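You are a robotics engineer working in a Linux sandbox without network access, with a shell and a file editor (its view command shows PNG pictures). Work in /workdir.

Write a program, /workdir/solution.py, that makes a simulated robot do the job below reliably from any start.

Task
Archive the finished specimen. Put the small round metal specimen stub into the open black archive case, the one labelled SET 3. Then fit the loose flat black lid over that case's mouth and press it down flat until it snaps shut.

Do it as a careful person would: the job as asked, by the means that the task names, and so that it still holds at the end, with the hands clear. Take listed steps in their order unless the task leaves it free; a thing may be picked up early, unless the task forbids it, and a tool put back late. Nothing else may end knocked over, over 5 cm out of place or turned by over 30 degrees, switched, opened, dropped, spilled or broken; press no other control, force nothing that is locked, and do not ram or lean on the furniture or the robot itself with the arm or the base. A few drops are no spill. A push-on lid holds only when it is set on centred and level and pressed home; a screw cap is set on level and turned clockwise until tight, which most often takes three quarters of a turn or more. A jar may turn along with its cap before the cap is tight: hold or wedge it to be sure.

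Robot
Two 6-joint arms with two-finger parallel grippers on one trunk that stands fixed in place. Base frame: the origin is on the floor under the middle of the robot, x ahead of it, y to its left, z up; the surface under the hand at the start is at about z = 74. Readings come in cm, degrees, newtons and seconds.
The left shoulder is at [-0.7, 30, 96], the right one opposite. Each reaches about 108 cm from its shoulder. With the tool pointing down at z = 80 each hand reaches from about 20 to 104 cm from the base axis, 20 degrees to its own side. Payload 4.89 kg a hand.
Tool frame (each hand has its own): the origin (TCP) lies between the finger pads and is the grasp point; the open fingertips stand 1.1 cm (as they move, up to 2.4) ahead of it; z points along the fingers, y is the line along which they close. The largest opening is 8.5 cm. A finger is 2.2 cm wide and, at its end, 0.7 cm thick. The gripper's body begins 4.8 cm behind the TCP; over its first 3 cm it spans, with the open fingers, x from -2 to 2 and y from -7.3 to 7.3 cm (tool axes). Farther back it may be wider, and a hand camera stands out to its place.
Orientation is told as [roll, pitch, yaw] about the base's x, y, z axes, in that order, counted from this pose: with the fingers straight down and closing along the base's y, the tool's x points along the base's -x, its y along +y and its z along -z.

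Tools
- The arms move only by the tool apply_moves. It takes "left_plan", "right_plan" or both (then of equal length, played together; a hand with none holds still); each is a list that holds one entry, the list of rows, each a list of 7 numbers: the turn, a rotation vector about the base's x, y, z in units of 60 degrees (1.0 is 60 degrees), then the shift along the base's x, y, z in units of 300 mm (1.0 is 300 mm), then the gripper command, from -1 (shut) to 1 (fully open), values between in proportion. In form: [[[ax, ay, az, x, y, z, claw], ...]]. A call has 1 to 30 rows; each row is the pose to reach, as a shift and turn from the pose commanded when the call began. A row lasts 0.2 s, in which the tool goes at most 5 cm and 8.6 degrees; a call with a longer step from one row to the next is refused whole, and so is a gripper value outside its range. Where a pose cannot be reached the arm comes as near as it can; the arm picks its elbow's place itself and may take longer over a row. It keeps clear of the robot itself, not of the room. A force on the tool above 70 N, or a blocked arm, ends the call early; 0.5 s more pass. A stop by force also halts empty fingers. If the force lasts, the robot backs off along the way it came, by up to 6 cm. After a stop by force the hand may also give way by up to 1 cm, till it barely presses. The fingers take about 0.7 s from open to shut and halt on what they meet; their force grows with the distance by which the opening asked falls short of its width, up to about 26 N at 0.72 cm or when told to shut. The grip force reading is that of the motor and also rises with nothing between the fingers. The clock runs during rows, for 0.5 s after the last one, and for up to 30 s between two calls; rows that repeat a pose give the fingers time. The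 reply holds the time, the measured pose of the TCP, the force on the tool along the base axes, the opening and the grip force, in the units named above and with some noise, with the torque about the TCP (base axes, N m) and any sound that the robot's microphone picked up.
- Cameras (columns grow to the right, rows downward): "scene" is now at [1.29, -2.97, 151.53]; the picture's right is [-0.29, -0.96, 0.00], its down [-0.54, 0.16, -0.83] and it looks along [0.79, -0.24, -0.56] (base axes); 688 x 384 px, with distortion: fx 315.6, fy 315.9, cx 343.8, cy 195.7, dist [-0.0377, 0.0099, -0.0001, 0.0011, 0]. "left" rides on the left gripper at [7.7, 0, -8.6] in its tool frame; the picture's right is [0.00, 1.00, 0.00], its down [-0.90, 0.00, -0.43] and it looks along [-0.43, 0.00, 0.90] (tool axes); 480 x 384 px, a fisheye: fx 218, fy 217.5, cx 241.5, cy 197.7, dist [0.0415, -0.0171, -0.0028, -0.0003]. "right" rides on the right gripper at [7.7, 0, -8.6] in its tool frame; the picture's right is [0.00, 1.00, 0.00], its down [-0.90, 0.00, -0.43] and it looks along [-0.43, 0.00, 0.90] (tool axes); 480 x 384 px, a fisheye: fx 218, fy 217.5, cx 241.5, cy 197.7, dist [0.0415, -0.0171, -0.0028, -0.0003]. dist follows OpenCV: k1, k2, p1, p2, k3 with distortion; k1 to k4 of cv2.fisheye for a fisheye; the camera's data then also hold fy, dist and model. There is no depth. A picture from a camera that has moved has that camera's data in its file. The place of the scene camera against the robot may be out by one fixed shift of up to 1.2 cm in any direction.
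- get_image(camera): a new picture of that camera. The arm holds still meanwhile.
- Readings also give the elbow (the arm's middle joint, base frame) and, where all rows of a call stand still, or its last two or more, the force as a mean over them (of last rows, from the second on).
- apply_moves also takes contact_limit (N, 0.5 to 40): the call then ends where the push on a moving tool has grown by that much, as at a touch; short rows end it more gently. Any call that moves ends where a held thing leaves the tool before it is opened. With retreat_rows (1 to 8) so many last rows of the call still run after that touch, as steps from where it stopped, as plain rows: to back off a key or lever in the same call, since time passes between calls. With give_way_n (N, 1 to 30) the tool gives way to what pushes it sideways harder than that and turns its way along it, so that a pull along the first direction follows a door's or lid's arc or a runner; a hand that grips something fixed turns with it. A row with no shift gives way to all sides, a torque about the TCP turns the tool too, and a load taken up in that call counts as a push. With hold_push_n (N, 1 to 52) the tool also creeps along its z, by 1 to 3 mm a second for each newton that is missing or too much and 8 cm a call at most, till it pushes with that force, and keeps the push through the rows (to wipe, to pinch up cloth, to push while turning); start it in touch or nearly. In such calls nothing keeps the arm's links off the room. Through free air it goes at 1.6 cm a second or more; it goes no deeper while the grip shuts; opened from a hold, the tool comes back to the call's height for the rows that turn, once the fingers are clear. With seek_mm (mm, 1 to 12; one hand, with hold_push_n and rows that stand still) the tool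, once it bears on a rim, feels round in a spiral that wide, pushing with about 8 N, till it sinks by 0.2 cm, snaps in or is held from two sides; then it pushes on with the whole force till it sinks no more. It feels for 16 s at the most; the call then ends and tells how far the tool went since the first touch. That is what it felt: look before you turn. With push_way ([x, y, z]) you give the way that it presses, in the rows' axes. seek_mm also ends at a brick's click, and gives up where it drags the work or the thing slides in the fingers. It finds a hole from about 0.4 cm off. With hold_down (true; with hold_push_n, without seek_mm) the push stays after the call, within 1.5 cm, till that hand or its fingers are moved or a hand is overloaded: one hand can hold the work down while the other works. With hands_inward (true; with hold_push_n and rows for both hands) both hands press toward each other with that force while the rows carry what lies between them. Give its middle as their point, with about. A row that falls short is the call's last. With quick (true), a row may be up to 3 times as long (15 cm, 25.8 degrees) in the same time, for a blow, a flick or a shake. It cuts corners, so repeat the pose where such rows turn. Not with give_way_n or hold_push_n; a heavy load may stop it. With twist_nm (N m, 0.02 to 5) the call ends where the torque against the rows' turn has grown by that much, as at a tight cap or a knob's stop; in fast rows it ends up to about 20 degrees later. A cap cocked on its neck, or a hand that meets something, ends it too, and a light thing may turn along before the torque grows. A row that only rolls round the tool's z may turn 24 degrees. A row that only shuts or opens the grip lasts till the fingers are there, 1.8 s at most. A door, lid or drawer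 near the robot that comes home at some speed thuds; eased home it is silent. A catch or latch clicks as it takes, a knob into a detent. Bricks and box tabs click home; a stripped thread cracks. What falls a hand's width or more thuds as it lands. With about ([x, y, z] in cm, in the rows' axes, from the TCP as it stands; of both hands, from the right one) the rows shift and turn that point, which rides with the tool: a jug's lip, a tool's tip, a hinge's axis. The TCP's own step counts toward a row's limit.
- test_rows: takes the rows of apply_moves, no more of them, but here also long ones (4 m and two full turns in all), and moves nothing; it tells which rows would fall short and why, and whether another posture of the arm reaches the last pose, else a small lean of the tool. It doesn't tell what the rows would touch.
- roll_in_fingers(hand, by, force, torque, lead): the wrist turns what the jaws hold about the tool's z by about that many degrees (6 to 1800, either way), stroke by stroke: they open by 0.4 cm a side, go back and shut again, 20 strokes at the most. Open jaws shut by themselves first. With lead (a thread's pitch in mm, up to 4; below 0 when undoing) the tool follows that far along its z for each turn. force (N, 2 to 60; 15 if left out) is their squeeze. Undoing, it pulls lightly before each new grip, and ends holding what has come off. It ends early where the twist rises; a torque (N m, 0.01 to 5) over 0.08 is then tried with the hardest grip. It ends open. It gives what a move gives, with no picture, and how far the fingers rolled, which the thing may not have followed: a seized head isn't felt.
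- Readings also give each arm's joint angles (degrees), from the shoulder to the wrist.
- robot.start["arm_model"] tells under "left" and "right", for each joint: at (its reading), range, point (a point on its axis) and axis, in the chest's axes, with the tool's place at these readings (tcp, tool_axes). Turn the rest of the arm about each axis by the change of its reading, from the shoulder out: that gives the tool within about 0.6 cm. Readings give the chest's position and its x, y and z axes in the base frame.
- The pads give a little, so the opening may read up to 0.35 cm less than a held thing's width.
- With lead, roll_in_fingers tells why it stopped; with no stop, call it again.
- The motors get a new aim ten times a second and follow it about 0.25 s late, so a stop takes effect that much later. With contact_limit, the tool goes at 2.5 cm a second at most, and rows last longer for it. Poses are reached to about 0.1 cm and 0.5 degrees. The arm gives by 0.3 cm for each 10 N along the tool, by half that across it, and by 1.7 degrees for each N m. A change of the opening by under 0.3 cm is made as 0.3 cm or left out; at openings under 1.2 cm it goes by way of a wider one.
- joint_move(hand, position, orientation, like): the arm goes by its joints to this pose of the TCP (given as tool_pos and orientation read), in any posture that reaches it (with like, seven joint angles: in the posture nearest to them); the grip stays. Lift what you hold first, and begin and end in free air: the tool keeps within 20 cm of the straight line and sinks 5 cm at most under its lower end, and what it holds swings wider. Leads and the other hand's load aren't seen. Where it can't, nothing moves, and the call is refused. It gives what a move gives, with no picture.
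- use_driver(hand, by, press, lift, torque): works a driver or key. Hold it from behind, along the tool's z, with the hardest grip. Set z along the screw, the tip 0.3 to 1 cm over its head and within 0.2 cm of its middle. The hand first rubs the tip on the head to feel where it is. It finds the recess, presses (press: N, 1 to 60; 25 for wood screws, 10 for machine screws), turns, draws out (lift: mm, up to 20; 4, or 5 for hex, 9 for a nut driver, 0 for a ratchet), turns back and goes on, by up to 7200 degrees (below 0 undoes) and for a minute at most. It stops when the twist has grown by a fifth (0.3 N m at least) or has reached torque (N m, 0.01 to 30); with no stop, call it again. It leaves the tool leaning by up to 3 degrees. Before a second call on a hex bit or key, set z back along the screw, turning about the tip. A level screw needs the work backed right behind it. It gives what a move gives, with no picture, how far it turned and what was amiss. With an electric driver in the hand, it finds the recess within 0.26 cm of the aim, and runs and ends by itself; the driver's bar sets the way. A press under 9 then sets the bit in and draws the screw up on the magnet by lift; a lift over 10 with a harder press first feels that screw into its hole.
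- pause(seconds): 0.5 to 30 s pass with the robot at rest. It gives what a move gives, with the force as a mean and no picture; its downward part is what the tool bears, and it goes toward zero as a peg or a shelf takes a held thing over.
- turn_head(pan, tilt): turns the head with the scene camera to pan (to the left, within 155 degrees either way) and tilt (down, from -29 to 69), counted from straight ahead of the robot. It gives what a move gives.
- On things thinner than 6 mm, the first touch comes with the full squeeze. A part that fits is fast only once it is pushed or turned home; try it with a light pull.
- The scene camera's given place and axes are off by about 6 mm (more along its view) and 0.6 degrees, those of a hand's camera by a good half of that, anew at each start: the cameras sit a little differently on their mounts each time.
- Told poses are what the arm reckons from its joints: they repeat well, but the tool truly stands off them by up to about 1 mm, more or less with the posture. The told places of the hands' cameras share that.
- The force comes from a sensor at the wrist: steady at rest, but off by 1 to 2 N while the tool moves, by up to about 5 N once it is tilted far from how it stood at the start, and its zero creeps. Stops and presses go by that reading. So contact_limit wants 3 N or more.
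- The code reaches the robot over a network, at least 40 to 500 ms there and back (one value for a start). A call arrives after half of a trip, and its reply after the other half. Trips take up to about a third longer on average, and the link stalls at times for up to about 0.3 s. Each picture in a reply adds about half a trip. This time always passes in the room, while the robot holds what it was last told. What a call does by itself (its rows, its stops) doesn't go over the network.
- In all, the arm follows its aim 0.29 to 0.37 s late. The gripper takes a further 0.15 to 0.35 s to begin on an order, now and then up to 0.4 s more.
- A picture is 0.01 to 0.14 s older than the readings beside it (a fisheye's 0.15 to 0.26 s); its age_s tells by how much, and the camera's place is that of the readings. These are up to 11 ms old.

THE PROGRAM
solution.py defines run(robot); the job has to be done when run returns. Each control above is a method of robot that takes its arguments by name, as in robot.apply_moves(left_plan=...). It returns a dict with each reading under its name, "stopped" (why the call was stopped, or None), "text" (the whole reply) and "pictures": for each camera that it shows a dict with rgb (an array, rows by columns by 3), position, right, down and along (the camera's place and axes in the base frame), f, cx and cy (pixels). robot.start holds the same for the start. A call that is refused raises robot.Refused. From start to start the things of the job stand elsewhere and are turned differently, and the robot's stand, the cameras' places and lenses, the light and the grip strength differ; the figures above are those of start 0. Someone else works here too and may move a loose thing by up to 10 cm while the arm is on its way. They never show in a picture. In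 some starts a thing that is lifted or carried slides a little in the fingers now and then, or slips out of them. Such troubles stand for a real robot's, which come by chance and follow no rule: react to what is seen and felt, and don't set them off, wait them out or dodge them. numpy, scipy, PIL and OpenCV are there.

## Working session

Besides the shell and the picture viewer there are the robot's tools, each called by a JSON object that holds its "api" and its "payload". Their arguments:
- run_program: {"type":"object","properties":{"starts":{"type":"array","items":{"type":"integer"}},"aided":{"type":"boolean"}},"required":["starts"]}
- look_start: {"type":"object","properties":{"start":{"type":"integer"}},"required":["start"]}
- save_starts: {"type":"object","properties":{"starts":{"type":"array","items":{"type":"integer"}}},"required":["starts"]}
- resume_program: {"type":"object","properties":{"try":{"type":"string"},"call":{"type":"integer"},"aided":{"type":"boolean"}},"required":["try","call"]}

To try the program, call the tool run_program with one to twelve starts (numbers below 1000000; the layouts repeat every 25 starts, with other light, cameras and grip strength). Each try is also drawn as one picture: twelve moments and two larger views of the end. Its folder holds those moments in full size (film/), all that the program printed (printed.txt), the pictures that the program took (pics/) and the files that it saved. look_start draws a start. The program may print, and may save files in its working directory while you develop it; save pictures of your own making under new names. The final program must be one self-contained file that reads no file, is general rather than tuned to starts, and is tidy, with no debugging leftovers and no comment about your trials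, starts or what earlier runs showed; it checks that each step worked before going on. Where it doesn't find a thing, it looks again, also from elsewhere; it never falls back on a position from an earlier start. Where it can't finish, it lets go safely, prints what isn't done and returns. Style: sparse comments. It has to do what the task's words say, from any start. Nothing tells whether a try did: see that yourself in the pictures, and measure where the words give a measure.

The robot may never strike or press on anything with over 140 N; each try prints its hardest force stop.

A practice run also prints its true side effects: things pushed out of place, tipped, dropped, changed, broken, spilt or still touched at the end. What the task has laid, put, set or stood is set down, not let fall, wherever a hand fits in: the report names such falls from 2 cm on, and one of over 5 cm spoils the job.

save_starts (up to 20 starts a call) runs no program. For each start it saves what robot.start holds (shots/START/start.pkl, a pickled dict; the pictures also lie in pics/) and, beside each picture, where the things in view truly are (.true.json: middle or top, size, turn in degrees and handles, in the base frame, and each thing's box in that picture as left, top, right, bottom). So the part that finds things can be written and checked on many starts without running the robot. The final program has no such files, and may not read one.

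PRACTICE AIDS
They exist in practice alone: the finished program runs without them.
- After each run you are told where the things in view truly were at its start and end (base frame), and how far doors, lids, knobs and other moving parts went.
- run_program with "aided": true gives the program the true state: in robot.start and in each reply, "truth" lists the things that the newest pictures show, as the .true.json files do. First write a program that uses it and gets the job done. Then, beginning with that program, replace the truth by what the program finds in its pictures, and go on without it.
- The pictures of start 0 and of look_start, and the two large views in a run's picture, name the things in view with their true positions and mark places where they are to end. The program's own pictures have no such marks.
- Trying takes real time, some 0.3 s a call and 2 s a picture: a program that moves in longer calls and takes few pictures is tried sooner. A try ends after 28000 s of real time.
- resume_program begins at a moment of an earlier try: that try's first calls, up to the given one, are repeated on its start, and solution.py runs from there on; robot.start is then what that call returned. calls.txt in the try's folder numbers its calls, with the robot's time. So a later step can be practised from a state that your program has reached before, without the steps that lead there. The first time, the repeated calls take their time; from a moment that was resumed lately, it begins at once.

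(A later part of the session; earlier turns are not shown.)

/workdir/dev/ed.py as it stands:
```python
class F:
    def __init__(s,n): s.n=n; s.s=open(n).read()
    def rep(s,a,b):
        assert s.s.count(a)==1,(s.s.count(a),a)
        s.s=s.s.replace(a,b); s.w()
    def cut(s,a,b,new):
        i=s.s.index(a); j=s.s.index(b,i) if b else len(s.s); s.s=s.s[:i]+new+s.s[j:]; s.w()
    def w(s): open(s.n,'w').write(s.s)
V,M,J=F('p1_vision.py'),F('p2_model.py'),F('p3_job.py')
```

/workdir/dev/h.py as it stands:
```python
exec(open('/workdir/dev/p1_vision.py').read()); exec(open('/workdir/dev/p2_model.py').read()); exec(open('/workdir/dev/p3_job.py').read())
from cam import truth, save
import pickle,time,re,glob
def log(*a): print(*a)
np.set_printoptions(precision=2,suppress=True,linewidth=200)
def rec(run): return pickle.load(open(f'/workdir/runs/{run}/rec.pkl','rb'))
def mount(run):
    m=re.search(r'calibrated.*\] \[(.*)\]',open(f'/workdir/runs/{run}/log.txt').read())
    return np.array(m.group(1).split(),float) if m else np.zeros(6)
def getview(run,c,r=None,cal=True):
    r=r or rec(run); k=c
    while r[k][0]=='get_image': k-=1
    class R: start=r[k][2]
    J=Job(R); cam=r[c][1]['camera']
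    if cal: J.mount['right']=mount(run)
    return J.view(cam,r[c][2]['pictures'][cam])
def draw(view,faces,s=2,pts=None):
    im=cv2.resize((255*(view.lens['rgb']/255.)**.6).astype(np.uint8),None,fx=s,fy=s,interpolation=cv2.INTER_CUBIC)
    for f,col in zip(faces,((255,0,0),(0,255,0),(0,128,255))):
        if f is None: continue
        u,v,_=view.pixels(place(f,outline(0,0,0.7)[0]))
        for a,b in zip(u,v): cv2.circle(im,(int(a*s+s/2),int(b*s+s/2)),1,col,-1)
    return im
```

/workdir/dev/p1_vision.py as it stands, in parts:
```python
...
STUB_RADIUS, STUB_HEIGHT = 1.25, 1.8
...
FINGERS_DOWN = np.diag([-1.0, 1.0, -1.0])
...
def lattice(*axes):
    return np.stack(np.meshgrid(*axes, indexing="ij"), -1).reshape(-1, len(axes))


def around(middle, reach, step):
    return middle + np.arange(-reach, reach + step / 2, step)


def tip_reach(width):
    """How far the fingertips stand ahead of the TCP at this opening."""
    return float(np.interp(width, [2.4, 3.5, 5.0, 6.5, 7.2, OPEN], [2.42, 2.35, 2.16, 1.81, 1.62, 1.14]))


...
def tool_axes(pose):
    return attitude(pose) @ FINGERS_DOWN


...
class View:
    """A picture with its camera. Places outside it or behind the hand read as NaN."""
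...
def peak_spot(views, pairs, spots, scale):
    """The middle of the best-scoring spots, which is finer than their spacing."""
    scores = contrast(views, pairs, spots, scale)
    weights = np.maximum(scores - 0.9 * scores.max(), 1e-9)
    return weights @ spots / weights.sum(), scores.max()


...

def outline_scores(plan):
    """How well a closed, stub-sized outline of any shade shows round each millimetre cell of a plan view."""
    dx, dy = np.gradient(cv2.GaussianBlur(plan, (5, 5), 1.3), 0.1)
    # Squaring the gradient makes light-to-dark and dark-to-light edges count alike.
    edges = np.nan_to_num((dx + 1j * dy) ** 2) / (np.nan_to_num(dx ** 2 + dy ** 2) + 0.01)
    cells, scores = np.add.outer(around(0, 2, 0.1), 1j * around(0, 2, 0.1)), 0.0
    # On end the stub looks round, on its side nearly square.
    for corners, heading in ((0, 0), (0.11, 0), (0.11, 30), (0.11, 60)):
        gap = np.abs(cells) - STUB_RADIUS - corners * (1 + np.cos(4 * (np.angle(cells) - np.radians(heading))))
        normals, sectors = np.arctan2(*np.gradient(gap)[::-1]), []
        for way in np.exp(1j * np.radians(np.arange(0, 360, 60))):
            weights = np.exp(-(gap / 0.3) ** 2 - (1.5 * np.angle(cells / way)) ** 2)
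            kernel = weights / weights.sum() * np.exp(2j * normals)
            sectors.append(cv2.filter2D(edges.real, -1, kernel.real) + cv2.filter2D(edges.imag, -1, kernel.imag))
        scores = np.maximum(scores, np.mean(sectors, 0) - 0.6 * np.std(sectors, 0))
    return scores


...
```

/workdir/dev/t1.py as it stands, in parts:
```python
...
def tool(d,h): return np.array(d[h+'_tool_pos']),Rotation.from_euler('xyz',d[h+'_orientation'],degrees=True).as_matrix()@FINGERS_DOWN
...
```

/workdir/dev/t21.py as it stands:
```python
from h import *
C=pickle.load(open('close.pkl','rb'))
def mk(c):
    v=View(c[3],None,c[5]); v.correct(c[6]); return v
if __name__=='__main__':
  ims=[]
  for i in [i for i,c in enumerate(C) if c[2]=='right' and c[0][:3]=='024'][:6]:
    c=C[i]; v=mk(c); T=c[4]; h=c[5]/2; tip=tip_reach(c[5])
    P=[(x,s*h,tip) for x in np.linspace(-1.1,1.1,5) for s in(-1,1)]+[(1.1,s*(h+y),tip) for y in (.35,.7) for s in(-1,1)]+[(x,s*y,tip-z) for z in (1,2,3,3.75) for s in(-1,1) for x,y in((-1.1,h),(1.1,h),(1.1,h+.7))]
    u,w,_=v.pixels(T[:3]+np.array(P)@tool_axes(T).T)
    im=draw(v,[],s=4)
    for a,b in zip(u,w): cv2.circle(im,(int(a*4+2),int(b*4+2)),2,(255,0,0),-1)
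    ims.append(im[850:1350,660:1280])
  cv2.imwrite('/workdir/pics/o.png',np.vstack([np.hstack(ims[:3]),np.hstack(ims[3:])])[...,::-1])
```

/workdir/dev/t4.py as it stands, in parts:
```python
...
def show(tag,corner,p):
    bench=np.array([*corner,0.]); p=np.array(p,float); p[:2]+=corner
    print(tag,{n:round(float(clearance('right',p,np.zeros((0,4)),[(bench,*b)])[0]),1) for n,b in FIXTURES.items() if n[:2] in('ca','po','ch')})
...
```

View /workdir/pics/o.png

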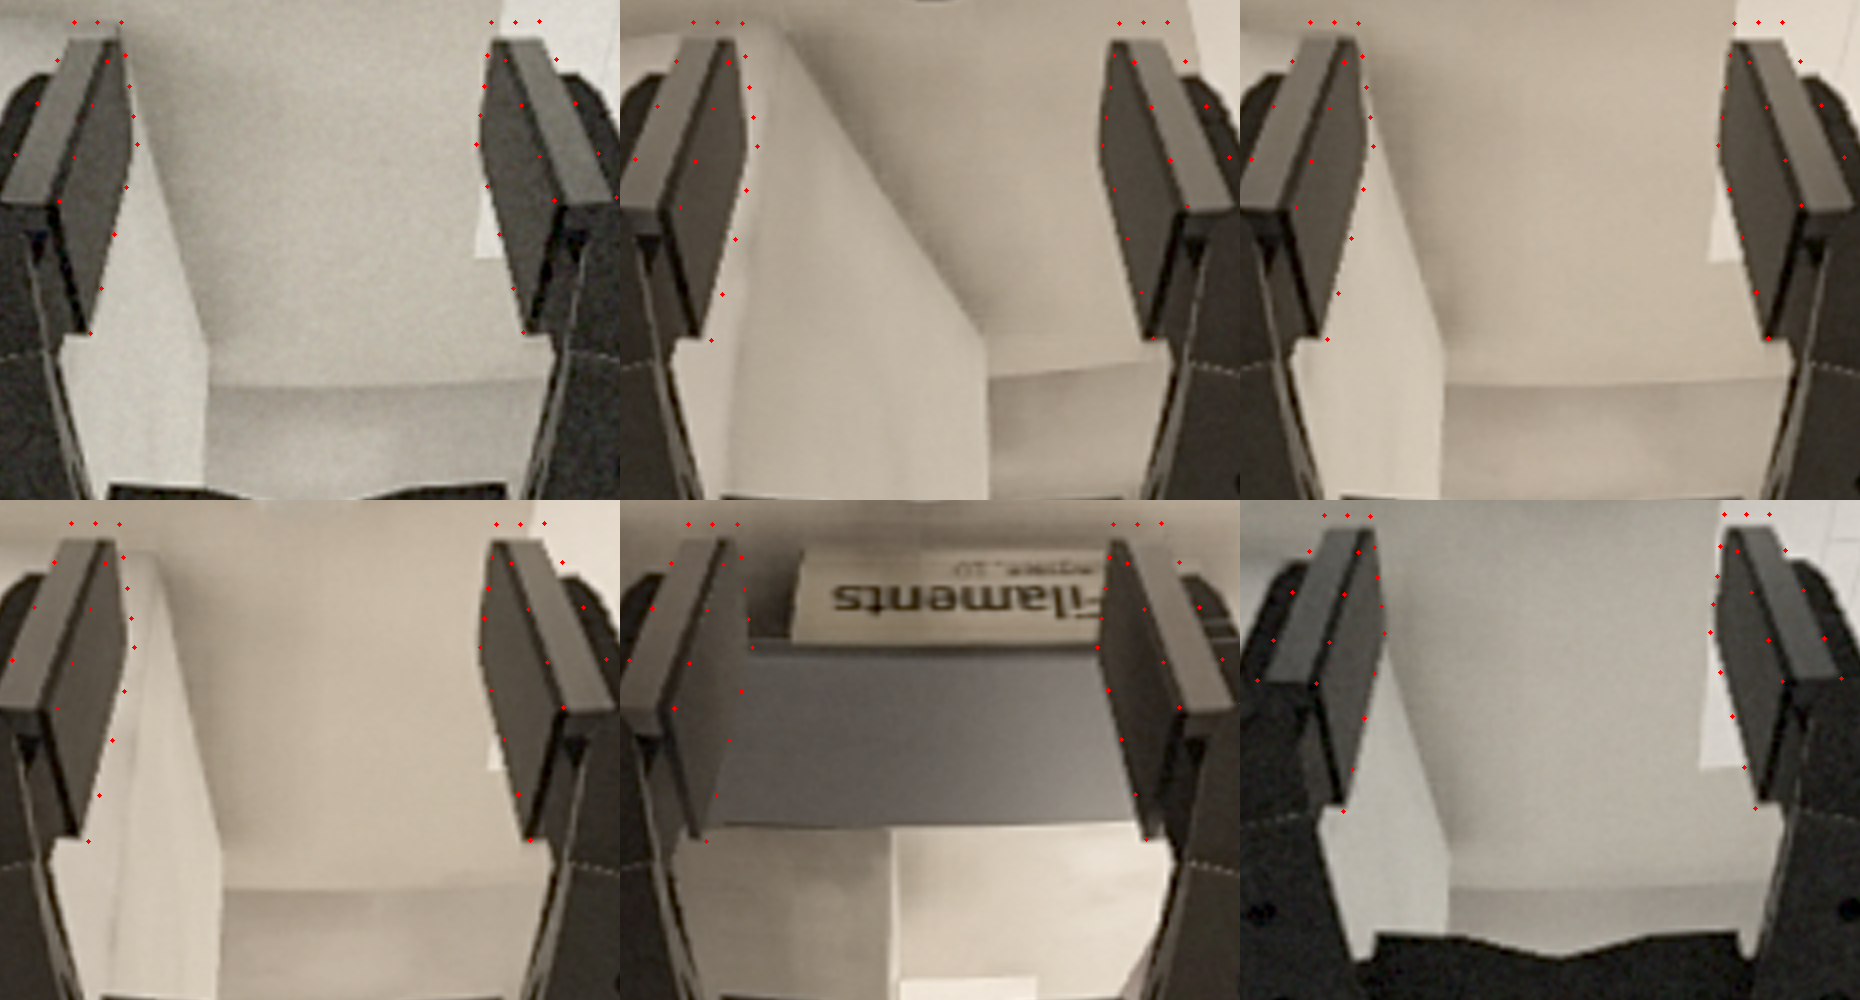

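```bash
cd /workdir/dev; python3 - <<'E'
from ed import *
V.rep('''def outline_scores(plan):''','''def finger_offset(picture, tool, width):
    """How far the pads seem to stand off their true place, which tells the camera's mounting error."""
    half, tip = width / 2, tip_reach(width) - 0.2
    pairs = [((x, half - 0.15, z), (x, half + 0.15, z)) for x, z in ((0.6, tip), (0, tip), (-0.6, tip), *lattice([-1.05], tip - np.arange(0.5, 3.4, 0.7)))]
    pairs += [((1.25, y, tip + 0.1), (0.85, y, tip - 0.1)) for y in half + np.linspace(0.1, 0.6, 4)]
    pairs = np.concatenate([pairs, np.multiply(pairs, [1, -1, 1])]) @ FINGERS_DOWN
    view = View(picture)
    shifts = lattice(around(0, 0.9, 0.06), around(0, 0.9, 0.06), around(0, 0.9, 0.3)) @ view.axes.T
    pose, score = peak_spot([view], pairs, tool + np.pad(shifts, ((0, 0), (0, 3))), 0.6)
    return pose[:3] - tool[:3], score


def upright_stub(view, near):
    """The middle of the stub near this point, from the black disc on its top; None if that does not show."""
    top = near[2] + STUB_HEIGHT / 2
    pairs = [[(r * np.cos(a), r * np.sin(a), top) for r in (1.4, 1.0)] for a in np.radians(np.arange(0, 360, 15))]
    spot, score = peak_spot([view], pairs, lattice(around(near[0], 3, 0.1), around(near[1], 3, 0.1), [0]), 0.4)
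    return np.array([*spot[:2], near[2]]), score


def outline_scores(plan):''')
E
cat > t22.py <<'E'
from t21 import *
LAY=pickle.load(open('layouts.pkl','rb'))
R=[]
for i,c in enumerate(C):
    v=mk(c); p,s=upright_stub(v,c[7])
    off,fs=finger_offset(c[3],c[4],c[5])
    cal=(v.eye-c[3]['position'])+ (c[4][:3]+1.5*tool_axes(c[4])[:,2]-v.eye)@(v.axes@View(c[3]).axes.T-np.eye(3)).T   # where the calibrated view moves a finger point
    raw=View(c[3]); p0,_=upright_stub(raw,c[7]); raw.eye=raw.eye-off; p1,_=upright_stub(raw,c[7])
    ax=raw.axes
    t=np.array(LAY[int(c[0].split('start')[1])%25]['stub'][:2]) if isinstance(LAY[0],dict) else np.array(LAY[int(c[0].split('start')[1])%25][2][:2])
    near=np.linalg.norm(p1[:2]-t)<1.5
    print(i,c[0],c[1],c[2][0],f'lean{c[4][4]:.0f} ring {s:.2f} fing {fs:.2f}',off@ax, ('res',(off+cal)@ax,'vs cal',(p1-p)[:2]) if c[2]=='right' else ('old',c[7][:2]-t,'raw',p0[:2]-t,'fixed',p1[:2]-t) if near else '')
E
python3 t22.py | sed 's/array//g; s/[()'"'"',]//g; s/  */ /g'
```

```text
0 022_start0 22 l lean-20 ring 0.98 fing 0.82 [-0.09 0.01 -0.38] old [ 0.08 -0.22] raw [-0.28 0.03] fixed [-0.25 0.12]
1 022_start0 28 l lean-20 ring 0.98 fing 0.82 [-0.07 -0.01 -0.39] 
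2 022_start0 30 l lean-10 ring 0.99 fing 0.84 [-0.12 -0.01 -0.43] 
3 022_start0 44 r lean-10 ring 0.98 fing 0.89 [-0.05 -0.16 -0.35] res [-0.02 0.04 0.03] vs cal [-0.02 0. ]
4 022_start10 31 l lean-10 ring 0.97 fing 0.86 [ 0.05 -0.22 0.11] old [-0.02 0.21] raw [-0.11 0.5 ] fixed [-0.09 0.22]
5 022_start10 46 r lean0 ring 0.97 fing 0.90 [-0.1 -0.09 -0.47] res [-0.13 0.12 0.12] vs cal [-0.14 0.07]
6 022_start12 24 l lean-0 ring 0.96 fing 0.87 [-0.25 -0.36 0.45] old [-0.37 -0.2 ] raw [-0.54 -0.21] fixed [-0.13 0.02]
7 022_start12 30 l lean0 ring 0.14 fing 0.84 [-0.24 -0.35 0.45] 
8 022_start12 36 l lean-0 ring 0.96 fing 0.87 [-0.24 -0.37 0.52] 
9 022_start12 51 r lean0 ring 0.98 fing 0.90 [ 0.1 -0.18 0.34] res [0.07 0.06 0.08] vs cal [-0.08 -0.1 ]
10 022_start13 22 l lean-20 ring 0.99 fing 0.88 [-0.23 0.01 -0.35] old [-0.17 -0.39] raw [-0.38 -0.39] fixed [-0.4 -0.16]
11 022_start13 36 r lean-10 ring 0.97 fing 0.88 [-0.1 -0.22 0.52] res [-0.03 0.1 0.17] vs cal [-0.07 0.03]
12 022_start13 52 r lean0 ring 0.78 fing 0.50 [-0.14 -0.35 0.24] res [-0.07 -0.03 -0.11] vs cal [ 0.05 -0.07]
13 022_start13 84 r lean-30 ring 0.26 fing 0.95 [-0.17 -0.23 0.36] res [-0.1 0.09 0.02] vs cal [-0.69 -0. ]
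14 022_start13 132 r lean-20 ring 0.29 fing 0.95 [-0.12 -0.25 0.37] res [-0.05 0.06 0.02] vs cal [ 0.85 -0.01]
15 022_start2 22 l lean-20 ring 0.99 fing 0.85 [-0.4 0.09 -0.29] old [ 0.14 -0.52] raw [-0.09 -0.53] fixed [-0.24 -0.12]
16 022_start2 37 r lean-0 ring 0.97 fing 0.91 [-0.17 0.27 -0.13] res [-0.04 0.04 0.08] vs cal [-0.04 -0.03]
17 022_start5 25 l lean-10 ring 0.85 fing 0.86 [-0.05 -0.28 0.14] old [0.08 0.43] raw [0.09 0.58] fixed [0.13 0.26]
18 022_start5 39 r lean-10 ring 0.97 fing 0.87 [-0.27 0.3 0.46] res [ 0.01 0.1 -0.04] vs cal [-0.11 -0.07]
19 022_start5 41 r lean-10 ring 0.96 fing 0.81 [-0.36 0.2 0.45] res [-0.08 0. -0.05] vs cal [-0.02 0.01]
20 022_start6 22 l lean-0 ring 1.00 fing 0.86 [ 0.39 0.28 -0.79] old [0.31 0.47] raw [0.07 0.51] fixed [-0.25 0.13]
21 022_start6 36 r lean-10 ring 0.98 fing 0.85 [-0.35 -0.03 -0.15] res [-0.1 0.08 0.04] vs cal [-0.13 0.05]
22 022_start7 22 l lean-20 ring 0.98 fing 0.83 [ 0.28 0.14 -0.01] old [ 0.37 -0.02] raw [0.14 0.31] fixed [-0.21 0.27]
23 022_start7 36 r lean-10 ring 0.97 fing 0.89 [-0.26 -0.25 0.23] res [-0.09 0.08 0.07] vs cal [-0.16 0.07]
24 022_start8 23 l lean-30 ring 0.95 fing 0.84 [0.33 0.18 0.42] old [ 0.59 -0.41] raw [0.27 0.25] fixed [-0.18 0.37]
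25 022_start8 25 l lean-30 ring 0.97 fing 0.82 [0.37 0.17 0.49] old [ 0.55 -0.38] raw [0.24 0.28] fixed [-0.23 0.35]
26 022_start8 40 r lean0 ring 0.98 fing 0.91 [ 0.09 -0.11 0.38] res [-0.09 0.03 0.11] vs cal [-0.02 0.05]
27 022_start9 23 l lean0 ring 0.98 fing 0.81 [0.08 0.15 0.16] 
28 022_start9 25 l lean0 ring 0.98 fing 0.85 [0.11 0.1 0.03] 
29 022_start9 27 l lean0 ring 0.98 fing 0.87 [0.1 0.11 0.08] 
30 022_start9 42 r lean-0 ring 0.97 fing 0.89 [-0.02 -0.01 -0.19] res [-0.13 0.09 0.02] vs cal [-0.13 0.12]
31 024_start0 22 l lean-30 ring 0.98 fing 0.90 [-0.11 -0.03 -0.41] old [ 0.14 -0.3 ] raw [-0.39 0.1 ] fixed [-0.29 0.17]
32 024_start0 35 r lean-20 ring 0.98 fing 0.93 [-0.04 -0.11 -0.35] res [0. 0.08 0.04] vs cal [-0.09 -0.01]
33 024_start10 23 l lean-20 ring 0.97 fing 0.89 [ 0.02 -0.15 0.04] old [-0.19 0.17] raw [-0.32 0.53] fixed [-0.22 0.34]
34 024_start10 37 r lean-20 ring 0.98 fing 0.90 [-0.16 -0.1 -0.46] res [-0.13 0.1 0.13] vs cal [-0.14 0.12]
35 024_start10 68 l lean-10 ring 0.53 fing 0.66 [ 0.02 -0.26 -0.13] 
36 024_start10 82 r lean-20 ring 0.26 fing 0.93 [-0.1 -0.13 -0.55] res [-0.06 0.07 0.04] vs cal [-0.1 0.02]
37 024_start10 84 r lean-20 ring 0.19 fing 0.94 [-0.13 -0.13 -0.53] res [-0.09 0.07 0.07] vs cal [-0.12 0.01]
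38 024_start10 99 r lean-10 ring 0.52 fing 0.65 [-0.16 -0.2 -0.74] res [-0.12 -0.01 -0.15] vs cal [ 0.39 -1.3 ]
39 024_start12 24 l lean-0 ring 0.95 fing 0.87 [-0.24 -0.33 0.47] old [-0.35 -0.18] raw [-0.51 -0.19] fixed [-0.14 0.05]
40 024_start12 38 r lean-20 ring 0.98 fing 0.96 [ 0.06 -0.2 0.34] res [0.04 0.03 0.1 ] vs cal [-0.07 -0.08]
41 024_start16 22 l lean-0 ring 0.89 fing 0.83 [0.25 0.13 0.49] old [0.09 0.23] raw [-0.08 0.22] fixed [-0.23 -0.02]
42 024_start16 35 r lean-20 ring 0.95 fing 0.95 [ 0.05 -0.19 -0.38] res [-0.05 0.21 0.08] vs cal [-0.25 0.06]
43 024_start20 22 l lean-10 ring 0.97 fing 0.85 [ 0.19 -0.15 0.09] old [-0.03 0.32] raw [-0.39 0.31] fixed [-0.21 0.13]
44 024_start20 35 r lean-20 ring 0.97 fing 0.93 [-0.02 -0.35 0.18] res [-0.02 0.12 0.02] vs cal [-0.19 0. ]
45 024_start23 20 l lean0 ring 0.98 fing 0.87 [-0.1 0.23 -0.47] old [ 0.47 -0.17] raw [ 0.25 -0.23] fixed [-0.02 -0.12]
46 024_start23 33 r lean-20 ring 0.98 fing 0.93 [0.06 0.12 0.06] res [-0.01 0.11 -0.01] vs cal [-0.15 0.07]
47 024_start23 35 r lean-20 ring 0.99 fing 0.91 [0.04 0.07 0.09] res [-0.03 0.06 0.03] vs cal [-0.1 0.05]
48 024_start23 37 r lean-20 ring 0.99 fing 0.79 [0.05 0.13 0.13] res [-0.01 0.12 0.07] vs cal [-0.18 0.03]
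49 024_start5 25 l lean-20 ring 0.93 fing 0.87 [-0.09 -0.24 0.13] old [-0.1 0.31] raw [-0.14 0.63] fixed [0.05 0.31]
50 024_start5 38 r lean-20 ring 0.97 fing 0.92 [-0.28 0.31 0.39] res [ 0.02 0.12 -0.09] vs cal [-0.18 -0.08]
51 024_start6 22 l lean0 ring 1.00 fing 0.88 [ 0.33 0.3 -0.81] old [0.57 0.07] raw [0.32 0.23] fixed [-0.18 0.26]
52 024_start6 24 l lean-10 ring 1.00 fing 0.87 [ 0.38 0.31 -0.81] old [0.36 0.56] raw [0.06 0.55] fixed [-0.3 0.12]
53 024_start6 37 r lean-20 ring 0.98 fing 0.94 [-0.34 -0.04 -0.21] res [-0.11 0.09 0.03] vs cal [-0.15 0.05]
54 027_start10 26 l lean-20 ring 0.98 fing 0.89 [ 0.07 -0.22 0.03] old [-0.2 0.26] raw [-0.3 0.58] fixed [-0.21 0.27]
55 027_start13 25 l lean-30 ring 0.99 fing 0.95 [-0.25 -0. -0.39] old [-1.93 -0.43] raw [-0.48 -0.36] fixed [-0.49 -0.1 ]
56 027_start13 27 l lean-30 ring 0.98 fing 0.95 [-0.26 0.01 -0.43] old [-1.85 0.1 ] raw [-0.49 -0.4 ] fixed [-0.56 -0.15]
57 027_start13 37 l lean-30 ring 0.99 fing 0.95 [-0.23 -0.04 -0.48] old [-1.41 -0.29] raw [-0.15 -0.26] fixed [-0.1 -0.03]
58 027_start13 39 l lean-30 ring 0.98 fing 0.94 [-0.24 -0.02 -0.43] old [-1.46 0.03] raw [-0.1 -0.27] fixed [-0.13 -0.03]
```

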